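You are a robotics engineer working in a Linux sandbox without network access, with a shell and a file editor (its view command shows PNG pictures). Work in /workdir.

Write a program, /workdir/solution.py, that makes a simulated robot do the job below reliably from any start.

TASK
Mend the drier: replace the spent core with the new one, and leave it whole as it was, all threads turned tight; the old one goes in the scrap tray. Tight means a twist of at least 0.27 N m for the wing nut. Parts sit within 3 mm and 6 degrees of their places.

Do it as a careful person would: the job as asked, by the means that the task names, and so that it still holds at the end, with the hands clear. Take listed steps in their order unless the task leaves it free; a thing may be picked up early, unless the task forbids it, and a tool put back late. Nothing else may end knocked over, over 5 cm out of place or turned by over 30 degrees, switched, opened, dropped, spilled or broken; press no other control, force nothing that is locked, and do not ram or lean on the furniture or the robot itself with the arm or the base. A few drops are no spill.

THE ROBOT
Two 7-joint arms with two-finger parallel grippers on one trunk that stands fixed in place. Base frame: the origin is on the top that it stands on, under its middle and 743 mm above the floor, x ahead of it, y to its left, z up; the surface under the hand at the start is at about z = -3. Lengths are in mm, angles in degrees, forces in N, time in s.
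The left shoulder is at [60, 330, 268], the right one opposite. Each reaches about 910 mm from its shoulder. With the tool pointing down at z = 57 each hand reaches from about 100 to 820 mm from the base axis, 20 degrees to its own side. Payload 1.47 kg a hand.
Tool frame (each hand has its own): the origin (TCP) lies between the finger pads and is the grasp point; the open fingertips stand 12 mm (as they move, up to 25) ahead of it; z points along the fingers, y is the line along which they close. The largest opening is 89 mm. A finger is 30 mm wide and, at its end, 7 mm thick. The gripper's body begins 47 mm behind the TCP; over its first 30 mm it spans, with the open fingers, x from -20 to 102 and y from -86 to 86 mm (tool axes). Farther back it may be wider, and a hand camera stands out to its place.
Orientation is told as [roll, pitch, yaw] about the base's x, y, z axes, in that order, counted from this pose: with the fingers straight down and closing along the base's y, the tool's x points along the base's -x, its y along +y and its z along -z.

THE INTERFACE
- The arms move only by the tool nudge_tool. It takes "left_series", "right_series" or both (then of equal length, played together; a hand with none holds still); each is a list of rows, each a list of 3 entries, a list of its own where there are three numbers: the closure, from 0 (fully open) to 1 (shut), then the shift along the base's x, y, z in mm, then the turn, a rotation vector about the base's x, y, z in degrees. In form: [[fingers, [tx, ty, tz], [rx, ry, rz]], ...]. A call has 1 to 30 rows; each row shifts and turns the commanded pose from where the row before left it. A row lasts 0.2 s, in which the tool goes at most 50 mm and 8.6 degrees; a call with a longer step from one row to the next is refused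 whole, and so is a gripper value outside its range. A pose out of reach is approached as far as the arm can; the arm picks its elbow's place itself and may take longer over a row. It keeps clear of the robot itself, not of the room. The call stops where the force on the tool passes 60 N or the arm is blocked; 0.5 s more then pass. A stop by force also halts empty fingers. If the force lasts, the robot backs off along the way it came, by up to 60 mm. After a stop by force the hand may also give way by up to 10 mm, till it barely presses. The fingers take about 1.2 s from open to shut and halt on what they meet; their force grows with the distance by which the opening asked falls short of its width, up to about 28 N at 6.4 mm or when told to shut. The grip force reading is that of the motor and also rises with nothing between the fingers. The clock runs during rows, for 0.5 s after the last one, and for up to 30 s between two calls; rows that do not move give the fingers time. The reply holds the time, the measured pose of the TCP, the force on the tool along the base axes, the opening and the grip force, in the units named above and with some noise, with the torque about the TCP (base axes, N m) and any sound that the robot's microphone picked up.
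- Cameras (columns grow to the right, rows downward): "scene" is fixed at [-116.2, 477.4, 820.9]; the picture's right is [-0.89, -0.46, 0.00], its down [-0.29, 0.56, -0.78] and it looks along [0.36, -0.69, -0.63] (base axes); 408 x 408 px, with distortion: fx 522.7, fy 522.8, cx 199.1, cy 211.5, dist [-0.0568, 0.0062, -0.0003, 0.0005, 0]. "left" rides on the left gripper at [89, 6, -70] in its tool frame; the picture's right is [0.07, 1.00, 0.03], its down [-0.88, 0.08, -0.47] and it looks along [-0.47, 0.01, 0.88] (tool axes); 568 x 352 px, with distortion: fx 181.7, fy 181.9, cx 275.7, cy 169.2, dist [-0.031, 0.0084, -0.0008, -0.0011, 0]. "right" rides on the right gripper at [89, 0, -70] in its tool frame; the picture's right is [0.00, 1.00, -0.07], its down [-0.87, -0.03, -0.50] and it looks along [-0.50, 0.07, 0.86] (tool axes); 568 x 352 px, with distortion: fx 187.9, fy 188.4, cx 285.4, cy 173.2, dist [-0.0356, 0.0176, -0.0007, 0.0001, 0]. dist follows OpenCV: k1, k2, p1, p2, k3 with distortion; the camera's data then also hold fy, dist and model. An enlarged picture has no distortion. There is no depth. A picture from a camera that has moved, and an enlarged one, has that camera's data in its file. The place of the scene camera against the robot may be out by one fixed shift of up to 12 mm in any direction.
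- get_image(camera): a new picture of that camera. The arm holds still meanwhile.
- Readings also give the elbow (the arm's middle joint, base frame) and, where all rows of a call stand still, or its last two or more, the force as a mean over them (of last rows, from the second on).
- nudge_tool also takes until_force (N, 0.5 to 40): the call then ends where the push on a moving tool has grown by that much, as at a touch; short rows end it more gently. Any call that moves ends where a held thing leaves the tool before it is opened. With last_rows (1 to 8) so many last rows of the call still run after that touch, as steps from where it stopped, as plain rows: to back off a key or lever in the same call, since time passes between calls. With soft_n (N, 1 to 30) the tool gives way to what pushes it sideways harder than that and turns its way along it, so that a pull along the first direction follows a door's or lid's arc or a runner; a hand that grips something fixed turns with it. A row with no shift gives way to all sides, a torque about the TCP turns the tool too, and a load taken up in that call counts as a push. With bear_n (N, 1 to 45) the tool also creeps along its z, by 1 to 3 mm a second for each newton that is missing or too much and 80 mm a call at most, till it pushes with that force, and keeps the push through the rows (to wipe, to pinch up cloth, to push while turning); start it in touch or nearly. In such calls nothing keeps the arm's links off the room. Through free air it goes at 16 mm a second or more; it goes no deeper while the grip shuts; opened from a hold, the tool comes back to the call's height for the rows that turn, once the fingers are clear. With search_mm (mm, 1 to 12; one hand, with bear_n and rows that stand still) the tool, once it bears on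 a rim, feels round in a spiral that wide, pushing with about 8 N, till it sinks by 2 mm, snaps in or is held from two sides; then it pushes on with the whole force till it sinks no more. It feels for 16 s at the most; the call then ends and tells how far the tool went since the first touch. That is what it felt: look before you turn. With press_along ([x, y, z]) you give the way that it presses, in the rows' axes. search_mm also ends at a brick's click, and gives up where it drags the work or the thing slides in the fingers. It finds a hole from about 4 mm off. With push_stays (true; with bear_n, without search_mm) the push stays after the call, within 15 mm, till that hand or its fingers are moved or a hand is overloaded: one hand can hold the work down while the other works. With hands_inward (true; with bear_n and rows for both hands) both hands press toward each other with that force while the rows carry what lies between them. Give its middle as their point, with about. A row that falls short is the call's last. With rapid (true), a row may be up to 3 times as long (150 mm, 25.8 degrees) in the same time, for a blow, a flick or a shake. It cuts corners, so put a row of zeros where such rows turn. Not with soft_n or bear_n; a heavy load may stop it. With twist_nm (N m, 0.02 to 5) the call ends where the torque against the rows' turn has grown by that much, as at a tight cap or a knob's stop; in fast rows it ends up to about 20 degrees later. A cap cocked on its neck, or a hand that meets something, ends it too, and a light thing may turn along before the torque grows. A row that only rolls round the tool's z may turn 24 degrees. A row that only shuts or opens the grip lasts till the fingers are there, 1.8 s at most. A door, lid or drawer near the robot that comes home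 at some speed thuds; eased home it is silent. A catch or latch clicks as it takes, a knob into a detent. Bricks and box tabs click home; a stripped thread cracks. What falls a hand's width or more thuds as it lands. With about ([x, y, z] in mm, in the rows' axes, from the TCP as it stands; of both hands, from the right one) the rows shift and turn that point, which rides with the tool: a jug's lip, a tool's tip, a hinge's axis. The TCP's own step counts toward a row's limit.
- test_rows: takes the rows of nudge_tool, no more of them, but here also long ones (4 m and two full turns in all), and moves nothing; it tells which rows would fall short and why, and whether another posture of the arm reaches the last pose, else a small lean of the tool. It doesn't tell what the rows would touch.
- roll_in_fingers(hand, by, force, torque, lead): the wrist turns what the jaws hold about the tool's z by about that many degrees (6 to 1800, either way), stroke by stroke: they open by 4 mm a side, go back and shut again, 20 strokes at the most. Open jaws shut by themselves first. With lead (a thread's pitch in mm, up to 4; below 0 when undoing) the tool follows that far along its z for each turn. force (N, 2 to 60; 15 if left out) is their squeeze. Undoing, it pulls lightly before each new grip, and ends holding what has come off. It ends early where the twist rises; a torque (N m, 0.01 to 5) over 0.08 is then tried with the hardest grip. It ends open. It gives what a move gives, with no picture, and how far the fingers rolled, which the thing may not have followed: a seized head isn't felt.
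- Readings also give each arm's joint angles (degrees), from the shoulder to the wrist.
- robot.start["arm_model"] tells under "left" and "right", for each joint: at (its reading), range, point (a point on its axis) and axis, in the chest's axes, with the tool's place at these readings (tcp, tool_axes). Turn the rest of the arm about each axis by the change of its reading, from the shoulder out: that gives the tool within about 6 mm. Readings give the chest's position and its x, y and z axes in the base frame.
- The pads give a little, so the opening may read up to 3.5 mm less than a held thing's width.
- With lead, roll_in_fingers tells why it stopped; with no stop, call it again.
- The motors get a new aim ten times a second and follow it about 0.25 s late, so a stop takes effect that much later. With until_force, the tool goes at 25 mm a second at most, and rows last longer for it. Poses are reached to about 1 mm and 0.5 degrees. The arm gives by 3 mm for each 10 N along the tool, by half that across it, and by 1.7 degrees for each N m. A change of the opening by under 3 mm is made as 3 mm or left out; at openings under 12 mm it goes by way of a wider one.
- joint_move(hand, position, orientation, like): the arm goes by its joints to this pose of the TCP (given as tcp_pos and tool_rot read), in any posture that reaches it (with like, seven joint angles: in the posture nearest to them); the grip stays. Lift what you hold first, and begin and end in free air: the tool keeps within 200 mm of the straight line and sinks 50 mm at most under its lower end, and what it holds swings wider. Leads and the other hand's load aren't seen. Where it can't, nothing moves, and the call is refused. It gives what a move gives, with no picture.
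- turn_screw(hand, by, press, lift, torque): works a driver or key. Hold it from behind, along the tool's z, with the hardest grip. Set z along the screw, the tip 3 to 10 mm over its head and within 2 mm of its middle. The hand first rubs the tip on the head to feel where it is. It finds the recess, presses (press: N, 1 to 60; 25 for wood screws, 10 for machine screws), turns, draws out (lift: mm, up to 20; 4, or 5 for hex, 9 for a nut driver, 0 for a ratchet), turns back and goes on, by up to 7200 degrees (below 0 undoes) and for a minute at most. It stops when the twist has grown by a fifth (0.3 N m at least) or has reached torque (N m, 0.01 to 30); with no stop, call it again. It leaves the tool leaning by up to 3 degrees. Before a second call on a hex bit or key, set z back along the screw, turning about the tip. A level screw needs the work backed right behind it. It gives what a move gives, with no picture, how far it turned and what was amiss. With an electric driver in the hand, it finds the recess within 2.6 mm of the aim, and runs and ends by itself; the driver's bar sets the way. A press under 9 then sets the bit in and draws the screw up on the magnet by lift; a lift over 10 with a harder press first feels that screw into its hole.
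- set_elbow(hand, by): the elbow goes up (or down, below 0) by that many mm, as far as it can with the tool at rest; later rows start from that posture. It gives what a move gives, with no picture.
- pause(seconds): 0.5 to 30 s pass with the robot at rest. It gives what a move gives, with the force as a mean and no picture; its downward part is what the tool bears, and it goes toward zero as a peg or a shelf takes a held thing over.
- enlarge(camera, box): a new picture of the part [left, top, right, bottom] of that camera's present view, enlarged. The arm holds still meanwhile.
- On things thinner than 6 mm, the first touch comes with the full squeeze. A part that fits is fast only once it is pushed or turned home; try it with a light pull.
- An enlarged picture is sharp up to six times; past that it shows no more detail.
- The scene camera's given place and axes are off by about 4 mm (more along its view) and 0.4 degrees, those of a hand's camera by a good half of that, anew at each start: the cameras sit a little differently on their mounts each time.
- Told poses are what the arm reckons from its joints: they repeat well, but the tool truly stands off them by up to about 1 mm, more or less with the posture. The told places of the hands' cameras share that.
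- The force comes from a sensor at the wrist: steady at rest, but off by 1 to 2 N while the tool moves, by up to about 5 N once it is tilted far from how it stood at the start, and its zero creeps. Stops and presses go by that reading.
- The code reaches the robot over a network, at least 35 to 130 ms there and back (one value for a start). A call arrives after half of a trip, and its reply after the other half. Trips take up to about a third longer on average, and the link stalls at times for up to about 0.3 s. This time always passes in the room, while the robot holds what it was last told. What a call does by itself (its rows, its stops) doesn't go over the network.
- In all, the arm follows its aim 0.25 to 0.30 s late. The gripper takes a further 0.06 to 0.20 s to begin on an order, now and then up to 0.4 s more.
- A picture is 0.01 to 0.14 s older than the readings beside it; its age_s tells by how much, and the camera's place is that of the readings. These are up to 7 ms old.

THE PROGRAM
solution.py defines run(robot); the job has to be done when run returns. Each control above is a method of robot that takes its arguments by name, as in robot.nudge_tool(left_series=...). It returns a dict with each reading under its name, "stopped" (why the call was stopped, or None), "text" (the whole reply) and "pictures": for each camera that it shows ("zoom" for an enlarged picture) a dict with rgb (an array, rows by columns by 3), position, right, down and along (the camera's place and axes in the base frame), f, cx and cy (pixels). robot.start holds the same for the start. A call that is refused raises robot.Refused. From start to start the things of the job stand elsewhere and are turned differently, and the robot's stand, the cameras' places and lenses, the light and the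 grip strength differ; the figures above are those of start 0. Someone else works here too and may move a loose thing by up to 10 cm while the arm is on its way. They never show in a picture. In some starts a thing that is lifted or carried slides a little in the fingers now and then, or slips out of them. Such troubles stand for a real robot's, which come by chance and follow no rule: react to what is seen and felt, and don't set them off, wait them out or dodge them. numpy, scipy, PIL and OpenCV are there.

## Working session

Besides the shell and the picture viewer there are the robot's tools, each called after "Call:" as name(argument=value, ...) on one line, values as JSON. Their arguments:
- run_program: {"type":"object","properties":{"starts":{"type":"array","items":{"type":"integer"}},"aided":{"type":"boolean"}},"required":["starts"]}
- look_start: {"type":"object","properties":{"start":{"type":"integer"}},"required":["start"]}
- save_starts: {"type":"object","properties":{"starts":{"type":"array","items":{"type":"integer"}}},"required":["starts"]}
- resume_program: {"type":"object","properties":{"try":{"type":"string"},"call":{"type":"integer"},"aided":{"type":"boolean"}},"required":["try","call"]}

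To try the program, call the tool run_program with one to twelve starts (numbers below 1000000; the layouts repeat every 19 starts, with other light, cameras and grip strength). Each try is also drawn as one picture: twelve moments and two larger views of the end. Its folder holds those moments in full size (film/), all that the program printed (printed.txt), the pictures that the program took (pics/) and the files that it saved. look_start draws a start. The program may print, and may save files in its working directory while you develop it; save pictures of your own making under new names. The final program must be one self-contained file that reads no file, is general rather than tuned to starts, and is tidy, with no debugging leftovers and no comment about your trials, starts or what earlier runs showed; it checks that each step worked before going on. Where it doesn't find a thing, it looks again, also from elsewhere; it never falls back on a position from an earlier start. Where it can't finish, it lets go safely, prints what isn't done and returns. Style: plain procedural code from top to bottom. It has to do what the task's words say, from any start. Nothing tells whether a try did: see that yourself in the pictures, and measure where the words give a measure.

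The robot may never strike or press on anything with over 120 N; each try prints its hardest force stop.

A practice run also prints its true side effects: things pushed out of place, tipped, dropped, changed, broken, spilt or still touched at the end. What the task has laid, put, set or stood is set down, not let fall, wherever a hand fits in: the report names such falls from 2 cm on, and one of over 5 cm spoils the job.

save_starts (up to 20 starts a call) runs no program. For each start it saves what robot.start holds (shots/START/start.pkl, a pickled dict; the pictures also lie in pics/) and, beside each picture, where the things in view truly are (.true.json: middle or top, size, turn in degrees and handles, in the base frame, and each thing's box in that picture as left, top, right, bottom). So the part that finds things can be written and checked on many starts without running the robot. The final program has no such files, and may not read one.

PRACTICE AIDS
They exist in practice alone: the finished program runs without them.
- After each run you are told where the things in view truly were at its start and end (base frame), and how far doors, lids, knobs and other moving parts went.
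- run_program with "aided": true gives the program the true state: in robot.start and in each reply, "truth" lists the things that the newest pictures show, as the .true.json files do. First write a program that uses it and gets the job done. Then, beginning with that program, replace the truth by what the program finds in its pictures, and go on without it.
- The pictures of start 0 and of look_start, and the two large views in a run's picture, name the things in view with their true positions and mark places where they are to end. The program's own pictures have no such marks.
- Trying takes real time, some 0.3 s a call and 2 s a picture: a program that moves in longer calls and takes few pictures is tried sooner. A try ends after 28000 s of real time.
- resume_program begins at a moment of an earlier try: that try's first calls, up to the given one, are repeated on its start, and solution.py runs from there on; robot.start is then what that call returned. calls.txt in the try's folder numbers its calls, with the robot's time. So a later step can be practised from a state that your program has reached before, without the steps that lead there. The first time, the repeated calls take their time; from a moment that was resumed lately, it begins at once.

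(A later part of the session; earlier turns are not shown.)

```bash
cd /workdir && wc -l src/*.py && cat src/a_shapes.py src/b_vision.py
```

```text
  323 src/a_shapes.py
  342 src/b_vision.py
  380 src/c_motion.py
  218 src/d_survey.py
  476 src/e_handling.py
 1739 total
"""Replace the spent core of a filter drier.

The left hand does the work and its camera does the looking. Every thing is a set of convex
solids. The edges of these solids are fitted to the pictures, and the same solids keep the hand
clear of the things. Lengths are in mm and angles in degrees; a pose is a 4 x 4 matrix.
"""
from contextlib import suppress
from itertools import product
from types import SimpleNamespace

import cv2
import numpy as np
from numpy.linalg import inv, norm
from scipy.ndimage import maximum_filter1d
from scipy.spatial import ConvexHull, KDTree
from scipy.spatial.transform import Rotation

UP = np.array([0.0, 0.0, 1.0])
SHOULDER = np.array([60.0, 330.0])
WRIST_BACK, WRIST_ASIDE = 247.0, 76.0  # where the forearm ends, as seen from the TCP
WIDEST = 89.0
PAST_WINGS = 52.0  # the opening at which the fingers pass round a nut's wings
HIGH = 360.0  # the hand is clear of the parts here, however they lie
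TIGHT = 0.42  # N m
SURE = 0.08  # the least score of a fit that is believed
STATIONS = [(280, -40, 400), (200, -130, 400), (420, 60, 400), (380, -200, 420), (280, 160, 400)]

# The drier at its nominal size; heights count from the seat that core and shell stand on.
SEAT_HEIGHT = 43.0
ROD_SPREAD = 62.3
ROD_TOP = 130.0
FLANGE_TOP = 119.3
CORE_LENGTH = 86.4
PEG_LENGTH = 9.0
PITCH = 1.5

# Colours as (hue, tolerance of the hue, least saturation, most saturation).
GREEN = (145, 35, 0.3, 1)
RED = (355, 30, 0.55, 1)
BRASS = (43, 18, 0.55, 1)
CREAM = (43, 25, 0.16, 0.5)
BROWN = (28, 28, 0.22, 0.5)
STEEL = (0, 180, 0.001, 0.27)
GREY = (0, 180, 0.001, 0.15)

work = SimpleNamespace()


class Mishap(Exception):
    """A step has gone wrong; the job goes on once the things have been looked at again."""


class Trouble(Exception):
    """The job cannot go on."""


# ---------------------------------------------------------------- geometry

def pose(at=(0, 0, 0), turn=(0, 0, 0)):
    matrix = np.eye(4)
    matrix[:3, :3] = cv2.Rodrigues(np.radians(turn))[0]
    matrix[:3, 3] = at
    return matrix


def yawed(angle):
    return pose(turn=UP * angle)


def raised(matrix, by):
    return pose(UP * by) @ matrix


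def apply(matrix, points):
    return points @ matrix[:3, :3].T + matrix[:3, 3]


def unit(vectors):
    return vectors / (norm(vectors, axis=-1, keepdims=True) + 1e-12)


def turn_of(matrix):
    return Rotation.from_matrix(matrix[:3, :3]).as_rotvec(degrees=True)


def tilt_of(matrix):
    return np.degrees(np.arccos(np.clip(matrix[2, 2], -1, 1)))


def bearing(vector):
    return np.degrees(np.arctan2(vector[1], vector[0]))


def wrapped(angle, period=360):
    return (angle + period / 2) % period - period / 2


def box(xs, ys, zs):
    return np.array(list(product(xs, ys, zs)), float)


def ring(radius, z, x=0.0, y=0.0, sides=24):
    angles = np.linspace(0, 2 * np.pi, sides + 1)
    return np.c_[x + radius * np.sin(angles), y + radius * np.cos(angles), np.full(sides + 1, z)]


def lathe(profile, x=0.0, y=0.0, sides=24):
    return np.vstack([ring(radius, z, x, y, sides)[:-1] for radius, z in profile])


def cylinder(radius, zs, x=0.0, y=0.0, sides=24):
    return lathe([(radius, z) for z in zs], x, y, sides)


def slab(half_x, half_y, corner, zs):
    centres = product((corner - half_x, half_x - corner), (corner - half_y, half_y - corner))
    return np.vstack([cylinder(corner, zs, x, y, 20) for x, y in centres])


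def planes_of(solid):
    return np.unique(ConvexHull(solid).equations.round(5), axis=0)


def distance(hulls, points):
    """How far each point lies at least from the nearest solid; below zero inside."""
    return np.min([(points @ hull[:, :3].T + hull[:, 3]).max(1) for hull in hulls], axis=0)


def hidden(hulls, points, eye):
    """Which points the solids hide from the eye."""
    rays = eye - points
    covered = np.zeros(len(points), bool)
    for hull in hulls:
        rate = rays @ hull[:, :3].T + 1e-9
        crossing = -(points @ hull[:, :3].T + hull[:, 3] + 0.05) / rate
        covered |= np.where(rate < 0, crossing, 0.004).max(1) < np.where(rate > 0, crossing, 1).min(1)
    return covered


def surface(solid, spacing):
    """Points all over a solid's faces."""
    points = []
    for corners in solid[ConvexHull(solid).simplices]:
        steps = int(norm(corners - np.roll(corners, 1, 0), axis=1).max() / spacing) + 1
        a, b = np.triu_indices(steps + 1)
        points.append(np.c_[a, b - a, steps - b] @ corners / steps)
    points = np.vstack([solid] + points)
    return points[np.unique((points / spacing).round(), axis=0, return_index=True)[1]]


def edge_samples(start, end, left, right, sharp, spacing):
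    """Rows of point, tangent, the normals of both faces, sharpness and weight along an edge."""
    length = norm(end - start) / spacing
    count = max(1, round(length))
    return [np.r_[start + share * (end - start), unit(end - start), left, right, sharp, length / count]
            for share in (np.arange(count) + 0.5) / count]


def make_shape(solids, spacing, lines=(), fillers=()):
    """Edge samples and surface points of convex solids.

    Lines are drawn on the faces, each as (points, normals); fillers take up room but show no edge.
    """
    edges = []
    for solid in solids:
        hull = ConvexHull(solid)
        normals = hull.equations[:, :3]
        for face, corner in product(range(len(normals)), range(3)):
            other = hull.neighbors[face, corner]
            flatness = normals[face] @ normals[other]
            if other > face and flatness < 0.9999:
                start, end = solid[np.delete(hull.simplices[face], corner)]
                edges += edge_samples(start, end, normals[face], normals[other], flatness < 0.92, spacing)
    solids = list(solids) + list(fillers)
    hulls, corners, samples = [planes_of(solid) for solid in solids], np.vstack(solids), np.array(edges)
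    samples = samples[sum(distance([hull], samples[:, :3]) < 0.1 for hull in hulls) < 2]
    for points, normals in lines:
        for start, end, normal in zip(points, points[1:], np.broadcast_to(normals, points.shape)):
            samples = np.vstack([samples] + edge_samples(start, end, normal, normal, True, spacing))
    centre = (corners.min(0) + corners.max(0)) / 2
    return SimpleNamespace(
        points=samples[:, :3], tangents=samples[:, 3:6], left=samples[:, 6:9], right=samples[:, 9:12],
        sharp=samples[:, 12] > 0, weights=samples[:, 13], hulls=hulls, corners=corners, centre=centre,
        radius=norm(corners - centre, axis=1).max(), outlines={},
        cloud=np.vstack([surface(solid, 2.5 * spacing) for solid in solids]))


# ---------------------------------------------------------------- the things and the hand

def nut_shape():
    """The wings lie along x."""
    wing = [(6.6, 2.1), (13.2, 3.9), (21, 12.3), (21, 22.9), (16.1, 26.2), (6.6, 15.4)]
    wings = [np.vstack([box([side * x], [-2.7, 2.7], [z]) for x, z in wing]) for side in (-1, 1)]
    hub = lathe([(9.1, 0), (8.9, 11.5), (7.7, 13.3)])
    return make_shape([hub] + wings, 0.8, [(ring(4.35, 13.3), UP), (ring(4.35, 0), -UP)])


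def shell_shape():
    """The ears lie along x; two flats of the hexagon face them."""
    flange = (113.4, FLANGE_TOP)
    hexagon = lathe([(13.6, FLANGE_TOP), (13.6, 145)], sides=6)
    solids = [cylinder(35.5, (0, flange[0]), sides=40), cylinder(36.4, flange, sides=40), hexagon,
              cylinder(6.4, (145, 151.5))]
    lines = [(ring(32.5, 0), -UP)]
    for side in (-1, 1):
        solids.append(cylinder(13.7, flange, side * ROD_SPREAD))
        solids.append(np.vstack([box([side * 24], [-24.3, 24.3], flange), box([side * 62], [-11.2, 11.2], flange)]))
        lines.append((ring(4.7, FLANGE_TOP, side * ROD_SPREAD), UP))
        arc = np.radians(np.r_[-43.5:43.5:13j, 43.5:-43.5:13j, -43.5])
        outward = np.c_[np.sin(arc), side * np.cos(arc), 0 * arc]
        label = 35.8 * outward + np.outer([48.1] * 13 + [81.4] * 13 + [48.1], UP)
        lines.append((label, outward))
    return make_shape(solids, 2, lines)


def core_shape():
    body = cylinder(26.6, (0.2, CORE_LENGTH - 0.6), sides=32)
    return make_shape([body], 1.5, [(ring(11.7, CORE_LENGTH), UP), (ring(11.7, 0), -UP)])


def plate_shape():
    """A disc with the peg below and the spring above."""
    solids = [cylinder(10.5, (0, PEG_LENGTH)), cylinder(25.7, (PEG_LENGTH, 12.8), sides=32), cylinder(14, (12.8, 32))]
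    return make_shape(solids, 1, [(ring(11.3, 32), UP)])


def base_shape():
    """The rods and the pipes lie along x."""
    solids = [slab(92.4, 65.3, 13.7, (-SEAT_HEIGHT, -39.6)), slab(77.7, 43.6, 27, (-9, -0.5)),
              cylinder(41.4, (-0.5, 8.3), sides=40), lathe([(10.5, 8.3), (8.6, 17)])]
    for side in (-1, 1):
        solids.append(lathe([(4.05, -0.5), (4.05, 128.6), (3, ROD_TOP)], side * ROD_SPREAD, sides=20))
        along_x = pose((0, 0, -22.7), (0, side * 90, 0))
        solids += [apply(along_x, cylinder(12.7, (96.8, 111.4))), apply(along_x, cylinder(11, (30, 96.8)))]
    return make_shape(solids, 2, [(ring(37.9, 8.3, sides=40), UP)], [cylinder(36, (-39.6, -9))])


def tray_shape():
    walls = [box([side * 75, side * 71], [-71, 71], [0, 35]) for side in (-1, 1)]
    walls += [box([-75, 75], [side * 75, side * 71], [0, 35]) for side in (-1, 1)]
    floor = box([-70.5, 70.5], [-70.5, 70.5], [4.2])[[0, 1, 3, 2, 0]]
    return make_shape(walls, 2.5, [(floor, UP)], [box([-70, 70], [-70, 70], [0, 4])])


def leaflet_shape():
    """A folded card that stands like a tent, its ridge along x; the hand keeps well off the ridge."""
    foot = box([-209, 209], [-96, 96], [0])
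    shape = make_shape([np.vstack([foot, box([-209, 209], [53], [264])])], 4)
    shape.cloud = surface(np.vstack([foot, box([-220, 220], [40, 60], [280])]), 8)
    return shape


def finger_advance(opening):
    """How far the linkage has carried the fingers forward at this opening."""
    return np.sqrt(55 ** 2 - (opening / 2 - 9.03) ** 2) - 42.04


def finger_poses(opening):
    return [yawed(angle) @ pose((0, opening / 2, finger_advance(opening))) for angle in (0, 180)]


def finger_shape():
    """Pad, plate and rib; y counts outward from the pad's face."""
    solids = []
    for half, tip, corner, ys in (14.6, 10.6, 2.5, (0, 1.95)), (15.9, 11.3, 3, (1.95, 6.9)), (7.8, 4.9, 7.3, (6.9, 13.9)):
        solids.append(slab(half, 20, corner, ys)[:, [0, 2, 1]] + UP * (tip - 20))
    link = np.vstack([box([-10, 10], [12], [-60, -25]), box([-10, 10], [45], [-75, -45])])
    return make_shape(solids, 1.5, fillers=[box([-17, 17], [-1, 18], [-60, -24]), link])


def hand_solids(opening):
    """The room that hand and wrist take up, in the tool's frame."""
    face, tip, elbow = opening / 2, finger_advance(opening), 53 + 0.39 * opening
    solids = []
    for side in np.array([1, 1, 1]), np.array([1, -1, 1]):
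        solids += [side * box([-16, 16], [face, face + 7], [tip - 30, tip + 11.3]),
                   side * box([-8, 8], [face, face + 14], [tip - 30, tip + 5]),
                   side * box([-17, 17], [face, face + 18], [tip - 45, tip - 24]),
                   side * np.vstack([box([-10, 10], [face + 14], [-80, tip - 22]), box([-10, 10], [elbow], [-80, -35])])]
    camera = box([-10, 22], [-18, 18], [-32, 8]) + work.mount[:3, 3]
    return solids + [np.vstack([box([-23, 23], [-52, 52], [-47]), box([-38, 38], [-52, 52], [-155, -85])]),
                     np.vstack([camera, box([25], [-12, 12], [-100, -65])]),
                     box([-56, 0], [-25, 25], [-122, -83]),
                     cylinder(48, (-300, -155), sides=8)]


def trunk_shape():
    """The arms' pedestals, the parked right shoulder and the foot of the camera mast, in the base frame."""
    solids = [cylinder(51, (0, 105), -5), box([-110, 28], [-31, 31], [105, 138]), box([-62, -15], [-22, 22], [138, 330]),
              cylinder(52, (225, 330), 10, -305)]
    solids += [cylinder(66, (0, top), 60, y) for y, top in ((-330, 330), (330, 230))]
    return make_shape(solids, 3.2)


def make_thing(name, shape, colour=GREY, fallen=(), period=180):
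    """Fallen are the ways it can lie, as (tilt, roll); period is the yaw after which it looks the same."""
    thing = SimpleNamespace(name=name, shape=shape, colour=colour, rests=[(0, 0), *fallen], period=period,
                            size=np.ones(3), pose=None, clues=[], in_doubt=True, set_down=False,
                            shade=np.nan, unseen_at=np.full(3, np.inf))
    work.things.append(thing)
    return thing


def sized(thing, at=None):
    """The matrix that takes a thing's shape into the room."""
    return (thing.pose if at is None else at) @ np.diag([*thing.size, 1])


def middle(thing, at=None):
    return apply(sized(thing, at), thing.shape.centre)


def lowest(thing, at=None):
    return apply(sized(thing, at), thing.shape.corners)[:, 2].min()


def highest(thing):
    return apply(sized(thing), thing.shape.corners)[:, 2].max()


def others(*things):
    """All further things whose places are known."""
    return [other for other in work.things if other.pose is not None and all(other is not thing for thing in things)]


# ---------------------------------------------------------------- seeing

def camera_pose(picture):
    matrix = pose(picture["position"])
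    matrix[:3, :3] = Rotation.from_matrix(np.c_[picture["right"], picture["down"], picture["along"]]).as_matrix()
    return matrix


def lens_of(picture):
    return SimpleNamespace(focal=np.array([picture["f"], picture.get("fy", picture["f"])]),
                           centre=np.array([picture["cx"], picture["cy"]]),
                           dist=picture.get("dist"), size=np.array(picture["rgb"].shape[1::-1]))


def project(lens, points):
    """Pixels of points that are given in the camera's frame."""
    flat = points[..., :2] / np.maximum(points[..., 2:], 5)
    if lens.dist is not None:
        k1, k2, p1, p2, k3 = lens.dist
        r2 = np.minimum((flat ** 2).sum(-1, keepdims=True), 4.5)
        flat = flat * (1 + r2 * (k1 + r2 * (k2 + r2 * k3)) + 2 * flat @ [[p2], [p1]]) + r2 * [p2, p1]
    return lens.centre + lens.focal * flat


def in_picture(lens, pixels):
    return ((pixels > 3) & (pixels < lens.size - 4)).all(-1)


def make_view(picture, opening, gain=1):
    """A picture with the tool's pose, the fingers in it and the pixels that the hand leaves free."""
    tool = camera_pose(picture) @ inv(work.told_mount)
    view = SimpleNamespace(tool=tool, lens=lens_of(picture), maps={},
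                           image=cv2.GaussianBlur(np.float32(gain * picture["rgb"]), (0, 0), 0.8),
                           free=np.ones(picture["rgb"].shape[:2], np.uint8))
    view.fingers = [SimpleNamespace(shape=work.finger, size=np.ones(3), pose=tool @ at) for at in finger_poses(opening)]
    for solid in hand_solids(opening)[:9]:
        pixels = project(view.lens, apply(inv(work.mount), solid)).astype(np.int32)
< truncated lines 370-383 >
...dden(shape.hulls, shape.points[chosen], eye)]


def in_sight(view, points, things):
    """Which points of the room are in the picture and not behind one of the things."""
    eye = (view.tool @ work.mount)[:3, 3]
    seen = in_picture(view.lens, project(view.lens, apply(to_camera(view), points)))
    for thing in things:
        off_ray = norm(np.cross(unit(points - eye), middle(thing) - eye), axis=1)
        near = np.flatnonzero(seen & (off_ray < thing.shape.radius * thing.size.max()))
        if len(near):
            back = inv(sized(thing))
            seen[near] = ~hidden(thing.shape.hulls, apply(back, points[near]), apply(back, eye))
    return seen


def edge_pixels(view, matrix, points, tangents):
    """Pixels of edge samples and the edges' normals in the picture."""
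    pixels = project(view.lens, apply(matrix, points))
    along = unit(project(view.lens, apply(matrix, points + 0.05 * tangents)) - pixels)
    return pixels, along[:, ::-1] * [-1, 1]


def match_edges(view, thing, reach):
    """For each visible edge sample, the likeliest edge of the picture within reach pixels."""
    shape, matrix = thing.shape, to_camera(view) @ sized(thing)
    chosen = outline(shape, inv(matrix)[:3, 3])
    in_front = [other for other in others() + view.fingers if other is not thing]
    chosen = chosen[in_sight(view, apply(sized(thing), shape.points[chosen]), in_front)]
    if len(chosen) < 5:
        return None
    pixels, normals = edge_pixels(view, matrix, shape.points[chosen], shape.tangents[chosen])
    offsets = np.arange(-reach - 1, reach + 1.1, 0.5)
    profile = 0
    for aside in (-3, -1.5, 0, 1.5, 3):
        grid = (pixels + aside * normals[:, ::-1] * [-1, 1])[:, None] + normals[:, None] * offsets[:, None]
        profile += cv2.remap(view.image, grid.astype(np.float32), None, cv2.INTER_LINEAR, borderMode=cv2.BORDER_REPLICATE)
    slope = norm(profile[:, 2:] - profile[:, :-2], axis=2) / 5
    before, here, after, offsets = slope[:, :-2], slope[:, 1:-1], slope[:, 2:], offsets[2:-2]
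    peak = (here > before) & (here >= after)
    best = np.arange(len(chosen)), (peak * here / (here + 10) * np.exp(-(offsets / reach) ** 2)).argmax(1)
    between = 0.25 * (before - after)[best] / np.minimum((before - 2 * here + after)[best], -1e-6)
    found = pixels + normals * (offsets[best[1]] + np.clip(between, -0.25, 0.25))[:, None]
    return SimpleNamespace(view=view, thing=thing, points=shape.points[chosen], normals=normals, found=found,
                           weights=shape.weights[chosen], trust=(peak * here ** 2 / (here ** 2 + 25))[best])


def misses(matches):
    return np.concatenate([
        ((project(m.view.lens, apply(to_camera(m.view) @ sized(m.thing), m.points)) - m.found) * m.normals).sum(1)
        for m in matches])


def adjust(pairs, place, spreads, reaches):
    """Bring things onto the edges in views, given as pairs; returns the share of the edges that fit.

    place(numbers) sets the poses; the numbers are expected at zero, give or take their spreads.
    """
    numbers, prior = np.zeros(len(spreads)), np.diag(8 / np.square(spreads))
    for reach in reaches:
        place(numbers)
        matches = [match for match in (match_edges(view, thing, reach) for view, thing in pairs) if match]
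        if not matches:
            return 0.0
        weights = np.concatenate([match.weights for match in matches])
        trust = np.concatenate([match.trust for match in matches])
        miss, rates = misses(matches), []
        for nudge in 1e-3 * np.eye(len(numbers)):
            place(numbers + nudge)
            rates.append((misses(matches) - miss) / 1e-3)
        rates, step = np.array(rates), 0 * numbers
        for _ in range(6):
            pull = rates * weights * trust / (1 + ((miss + step @ rates) * 3 / reach) ** 2) ** 2
            step = -np.linalg.solve(pull @ rates.T + prior, pull @ miss + prior @ numbers)
        numbers += step
    place(numbers)
    return weights[(abs(miss + step @ rates) < 1.3) & (trust > 0.25)].sum() / (weights.sum() + 5)


def fit(thing, views, spreads=(10, 10, 10, 10, 10, 10), reaches=(8, 6, 4, 3, 2.5), axes=np.eye(4)):
    """Refine a thing's pose; spreads are for shifts along the axes and for turns round them."""
    pivot = axes.copy()
    pivot[:3, 3] = middle(thing)
    start = inv(pivot) @ thing.pose

    def place(numbers):
        thing.pose = pivot @ pose(numbers[:3], numbers[3:]) @ start

    return adjust([(view, thing) for view in views], place, spreads, reaches)


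def fit_with_size(thing, views, stretches, reaches=(10, 8, 6, 4, 3, 2.5)):
    """Refine place, yaw and size of a thing on the table; each stretch is a way in which it may grow."""
    start, size = thing.pose, thing.size

    def place(numbers):
        thing.pose = start @ pose(numbers[:3], UP * numbers[3])
        thing.size = size + numbers[4:] @ np.array(stretches) / 100

    return adjust([(view, thing) for view in views], place, [20, 20, 1.5, 10] + [5] * len(stretches), reaches)


def edge_maps(view, shrink):
    """For eight directions, how well an edge runs that way near each pixel of the shrunk picture."""
    if shrink not in view.maps:
        image = cv2.resize(view.image, None, fx=1 / shrink, fy=1 / shrink, interpolation=cv2.INTER_AREA)
        slope = (cv2.Sobel(image, -1, 1, 0) + 1j * cv2.Sobel(image, -1, 0, 1)) / 8
        doubled = (slope ** 2).sum(2) / ((abs(slope) ** 2).sum(2) + 12)
        maps = np.array([np.maximum((doubled * np.exp(-0.25j * np.pi * k)).real, 0) ** 2 for k in range(8)], np.float32)
        view.maps[shrink] = np.array([cv2.GaussianBlur(one, (0, 0), 0.8) for one in maps - maps.mean(0)])
    return view.maps[shrink]


def colour_map(view, colour):
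    """How much each pixel looks like the colour, the table counting as grey."""
    if colour not in view.maps:
        hue, saturation, value = cv2.split(cv2.cvtColor(view.image / work.grey, cv2.COLOR_RGB2HSV))
        like = np.clip(3 - 2 * abs(wrapped(hue - colour[0])) / colour[1], 0, 1) * (value > 0.15)
        like *= np.clip(2 * saturation / colour[2] - 0.7, 0, 1) * np.clip(1 + 8 * (colour[3] - saturation), 0, 1)
        view.maps[colour] = cv2.GaussianBlur(like, (0, 0), 1)
    return view.maps[colour]


def shade_of(thing, views):
    """How bright a thing is in the views."""
    cloud, values = apply(sized(thing), thing.shape.cloud), []
    for view in views:
        seen = cloud[in_sight(view, cloud, others() + view.fingers)]
        column, line = project(view.lens, apply(to_camera(view), seen)).astype(int).T
        values += list(view.image[line, column, 1])
    return np.median(values) if values else np.nan


def sketch(shape, eye):
    """A few edge samples that stand for the outline as seen from about there."""
    key = (*(7 * unit(eye - shape.centre)).round(), round(3 * np.log(norm(eye - shape.centre))))
    if key not in shape.outlines:
        chosen = outline(shape, eye)
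        lengths = np.cumsum(np.r_[0, shape.weights[chosen]])
        picks = np.searchsorted(lengths, (np.arange(64) + 0.5) / 64 * lengths[-1]) - 1
        shape.outlines[key] = chosen[picks] if len(chosen) else chosen
    return shape.outlines[key]


def likeness(thing, views, at, shifts=np.zeros((1, 3)), grain=1.5):
    """How well edges and colour bear out the thing at a pose under each shift; grain is the slack in mm."""
    shape, edges, colours, seen = thing.shape, 0, 0, np.full(len(shifts), 24.0)
    for view in views:
        matrix = to_camera(view) @ sized(thing, at)
        depth = apply(matrix, shape.centre)[2]
        if depth < 40:
            continue
        chosen = sketch(shape, inv(matrix)[:3, 3])
        points, inward = shape.points[chosen], -unit(shape.left[chosen] + shape.right[chosen])
        pixels, normals = edge_pixels(view, matrix, points, shape.tangents[chosen])
        inward = project(view.lens, apply(matrix, points + 2 * inward)) - pixels
        way = (np.arctan2(normals[:, 1], normals[:, 0]) * 8 / np.pi).round().astype(int) % 8
        pixels = project(view.lens, apply(matrix, points) + (shifts @ to_camera(view)[:3, :3].T)[:, None])
        inside = in_picture(view.lens, pixels)
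        column, row = np.clip(pixels + 0.5 + inward, 0, view.lens.size - 1).astype(int).transpose(2, 0, 1)
        inside &= view.free[row, column] > 0
        colours += (colour_map(view, thing.colour)[row, column] * inside).sum(1)
        shrink = int(np.clip(round(grain * view.lens.focal[0] / depth / 2.5), 1, 8))
        maps = edge_maps(view, shrink)
        last = np.array(maps.shape[:0:-1]) - 1
        column, row = np.clip((pixels + 0.5) / shrink, 0, last).astype(int).transpose(2, 0, 1)
        edges += (maps[way, row, column] * inside).sum(1)
        seen += np.where(inside.any(1), 0.7 * inside.sum(1) + 0.3 * len(chosen), 0)
    return edges / seen * (0.15 + np.minimum(1.3 * colours / seen, 0.85))


def search(thing, views, starts, span, rises=(0,)):
    """Shift each start pose level by up to span and up by the rises; returns (likeness, pose), the best first."""
    grain = max(2.0, thing.shape.radius / 16)
    steps = grain * np.arange(-np.ceil(span / grain), np.ceil(span / grain) + 1)
    shifts, found = box(steps, steps, rises), []
    for start in starts:
        scores = likeness(thing, views, start, shifts, grain)
        found.append((scores.max(), pose(shifts[scores.argmax()]) @ start))
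    return best_first(found)


def best_first(entries):
    return sorted(entries, key=lambda entry: -entry[0])


def spun(thing, at):
    """The thing turned round its own axis into each pose that looks different."""
    return [at @ yawed(yaw) for yaw in range(0, thing.period, 10)]


def nearest_twin(thing, at, other):
    """Of the poses that look the same, the one that is turned least from the other pose."""
    return at @ yawed(thing.period * round(turn_of(inv(at) @ other)[2] / thing.period))


def resting(thing, turn, place, floor):
    """The pose of a thing that is turned so and lies with its middle over the place."""
    at = pose(np.r_[place[:2] - middle(thing, turn)[:2], 0]) @ turn
    return raised(at, floor - lowest(thing, at))


def rest_poses(thing, rests, place, floor):
    """The thing in each of the rests and at each yaw that looks different."""
    poses = []
    for tilt, roll in rests:
        turn, period = pose(turn=(tilt, 0, 0)) @ yawed(roll), 360 if tilt % 180 else thing.period
        poses += [resting(thing, yawed(yaw) @ turn, place, floor) for yaw in range(0, period, 10)]
    return poses


def any_poses(thing, place):
    """The thing turned in all ways, with its middle at the place."""
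    turns = [yawed(yaw) @ pose(turn=(tilt, 0, 0)) @ yawed(roll)
             for tilt in range(10, 180, 16)
             for yaw in np.arange(0, 360, 16 / np.sin(np.radians(tilt)))
             for roll in range(0, thing.period, 18)]
    return [pose(place - middle(thing, turn)) @ turn for turn in turns]


def table_grid(xs, ys, height=0.0, step=8):
    return box(np.arange(*xs, step), np.arange(*ys, step), [work.table + height])


def outside(places, things):
    """How far each place lies at least outside all the things."""
    return np.min([distance(thing.shape.hulls, apply(inv(sized(thing)), places)) for thing in things]
                  + [np.full(len(places), np.inf)], axis=0)


def votes_at(places, views, maps, things):
    """The mean of the views' maps at each place that the things leave in sight."""
    votes, seen = 0, 0.5
    for view, values in zip(views, maps):
        pixels = project(view.lens, apply(to_camera(view), places))
        column, line = np.clip(pixels, 0, view.lens.size - 1).astype(int).T
        sight = in_sight(view, places, things) & (view.free[line, column] > 0)
        votes, seen = votes + sight * values[line, column], seen + sight
    return votes / seen


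def likely_spots(thing, views, spots, height, count):
    """Those of the spots over which, at that height, the views show most of the thing's colour."""
    spots, maps = spots[outside(spots + height * UP, others(thing)) > min(0.4 * height, 15)], []
    for view in views:
        like = colour_map(view, thing.colour)
        if thing.colour in (STEEL, GREY):
            like = like * edge_maps(view, 1).max(0)
        blur = 0.25 * thing.shape.radius * view.lens.focal[0] / (view.tool[2, 3] + 70 - work.table - height)
        maps.append(np.sqrt(cv2.GaussianBlur(like * view.free, (0, 0), blur)))
    votes, chosen = votes_at(spots + height * UP, views, maps, others(thing)), []
    while len(chosen) < count and votes.max() > 0.1:
        chosen.append(spots[votes.argmax()])
        votes[norm(spots - chosen[-1], axis=1) < 15 + 0.4 * thing.shape.radius] = 0
    return chosen


def sweep(thing, views, rests, spots, count):
    """Search the spots for a thing that rests on them; returns (likeness, pose) for those with most of its colour."""
    height = np.mean([middle(thing, at)[2] for at in rest_poses(thing, rests, np.zeros(3), 0)])
    return [search(thing, views, rest_poses(thing, rests, spot, spot[2]), 12 + 0.25 * thing.shape.radius)[0]
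            for spot in likely_spots(thing, views, spots, height, count)]


def plausible(thing):
    """Whether a thing lies above the table, and not inside a fixture, a core, the tray's walls or its own twin."""
    cloud = apply(sized(thing), thing.shape.cloud)
    fixtures = [fixture for fixture in (work.base, work.leaflet, work.trunk) if fixture.pose is not None]
    cores = [core for core in (work.spent, work.fresh) if core is not thing and not core.in_doubt]
    walls = [apply(sized(other), other.shape.cloud) for other in others(thing) if other is work.tray]
    return (lowest(thing) > work.table - 8
            and outside(cloud, fixtures).min() > -8 and outside(cloud, cores).min() > -PEG_LENGTH - 5
            and all(outside(wall, [thing]).min() > -8 for wall in walls)
            and all(norm(middle(twin) - middle(thing)) > 14 for twin in others(thing) if twin.shape is thing.shape))


def identify(thing, views, starts, span, rises=(0,)):
    """Fit a thing from the likeliest of the start poses; returns how well the views bear it out, or zero."""
    before, size, tried = thing.pose, thing.size, []
    results = [(SURE, before, size)]
    for _, start in search(thing, views, starts, span, rises)[:max(4, len(starts) // 4)]:
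        turns = [norm(turn_of(inv(other) @ nearest_twin(thing, start, other))) for other in tried]
        if len(tried) < 8 and min(turns + [180]) > 15:
            tried.append(start)
            thing.pose, thing.size = start, size
            share = fit_with_size(thing, views, np.eye(3)) if thing is work.tray else fit(thing, views)
            score = share * likeness(thing, views, thing.pose)[0] * plausible(thing)
            results.append((score, nearest_twin(thing, thing.pose, before), thing.size))
    score, thing.pose, thing.size = best_first(results)[0]
    return score if score > SURE else 0.0
```

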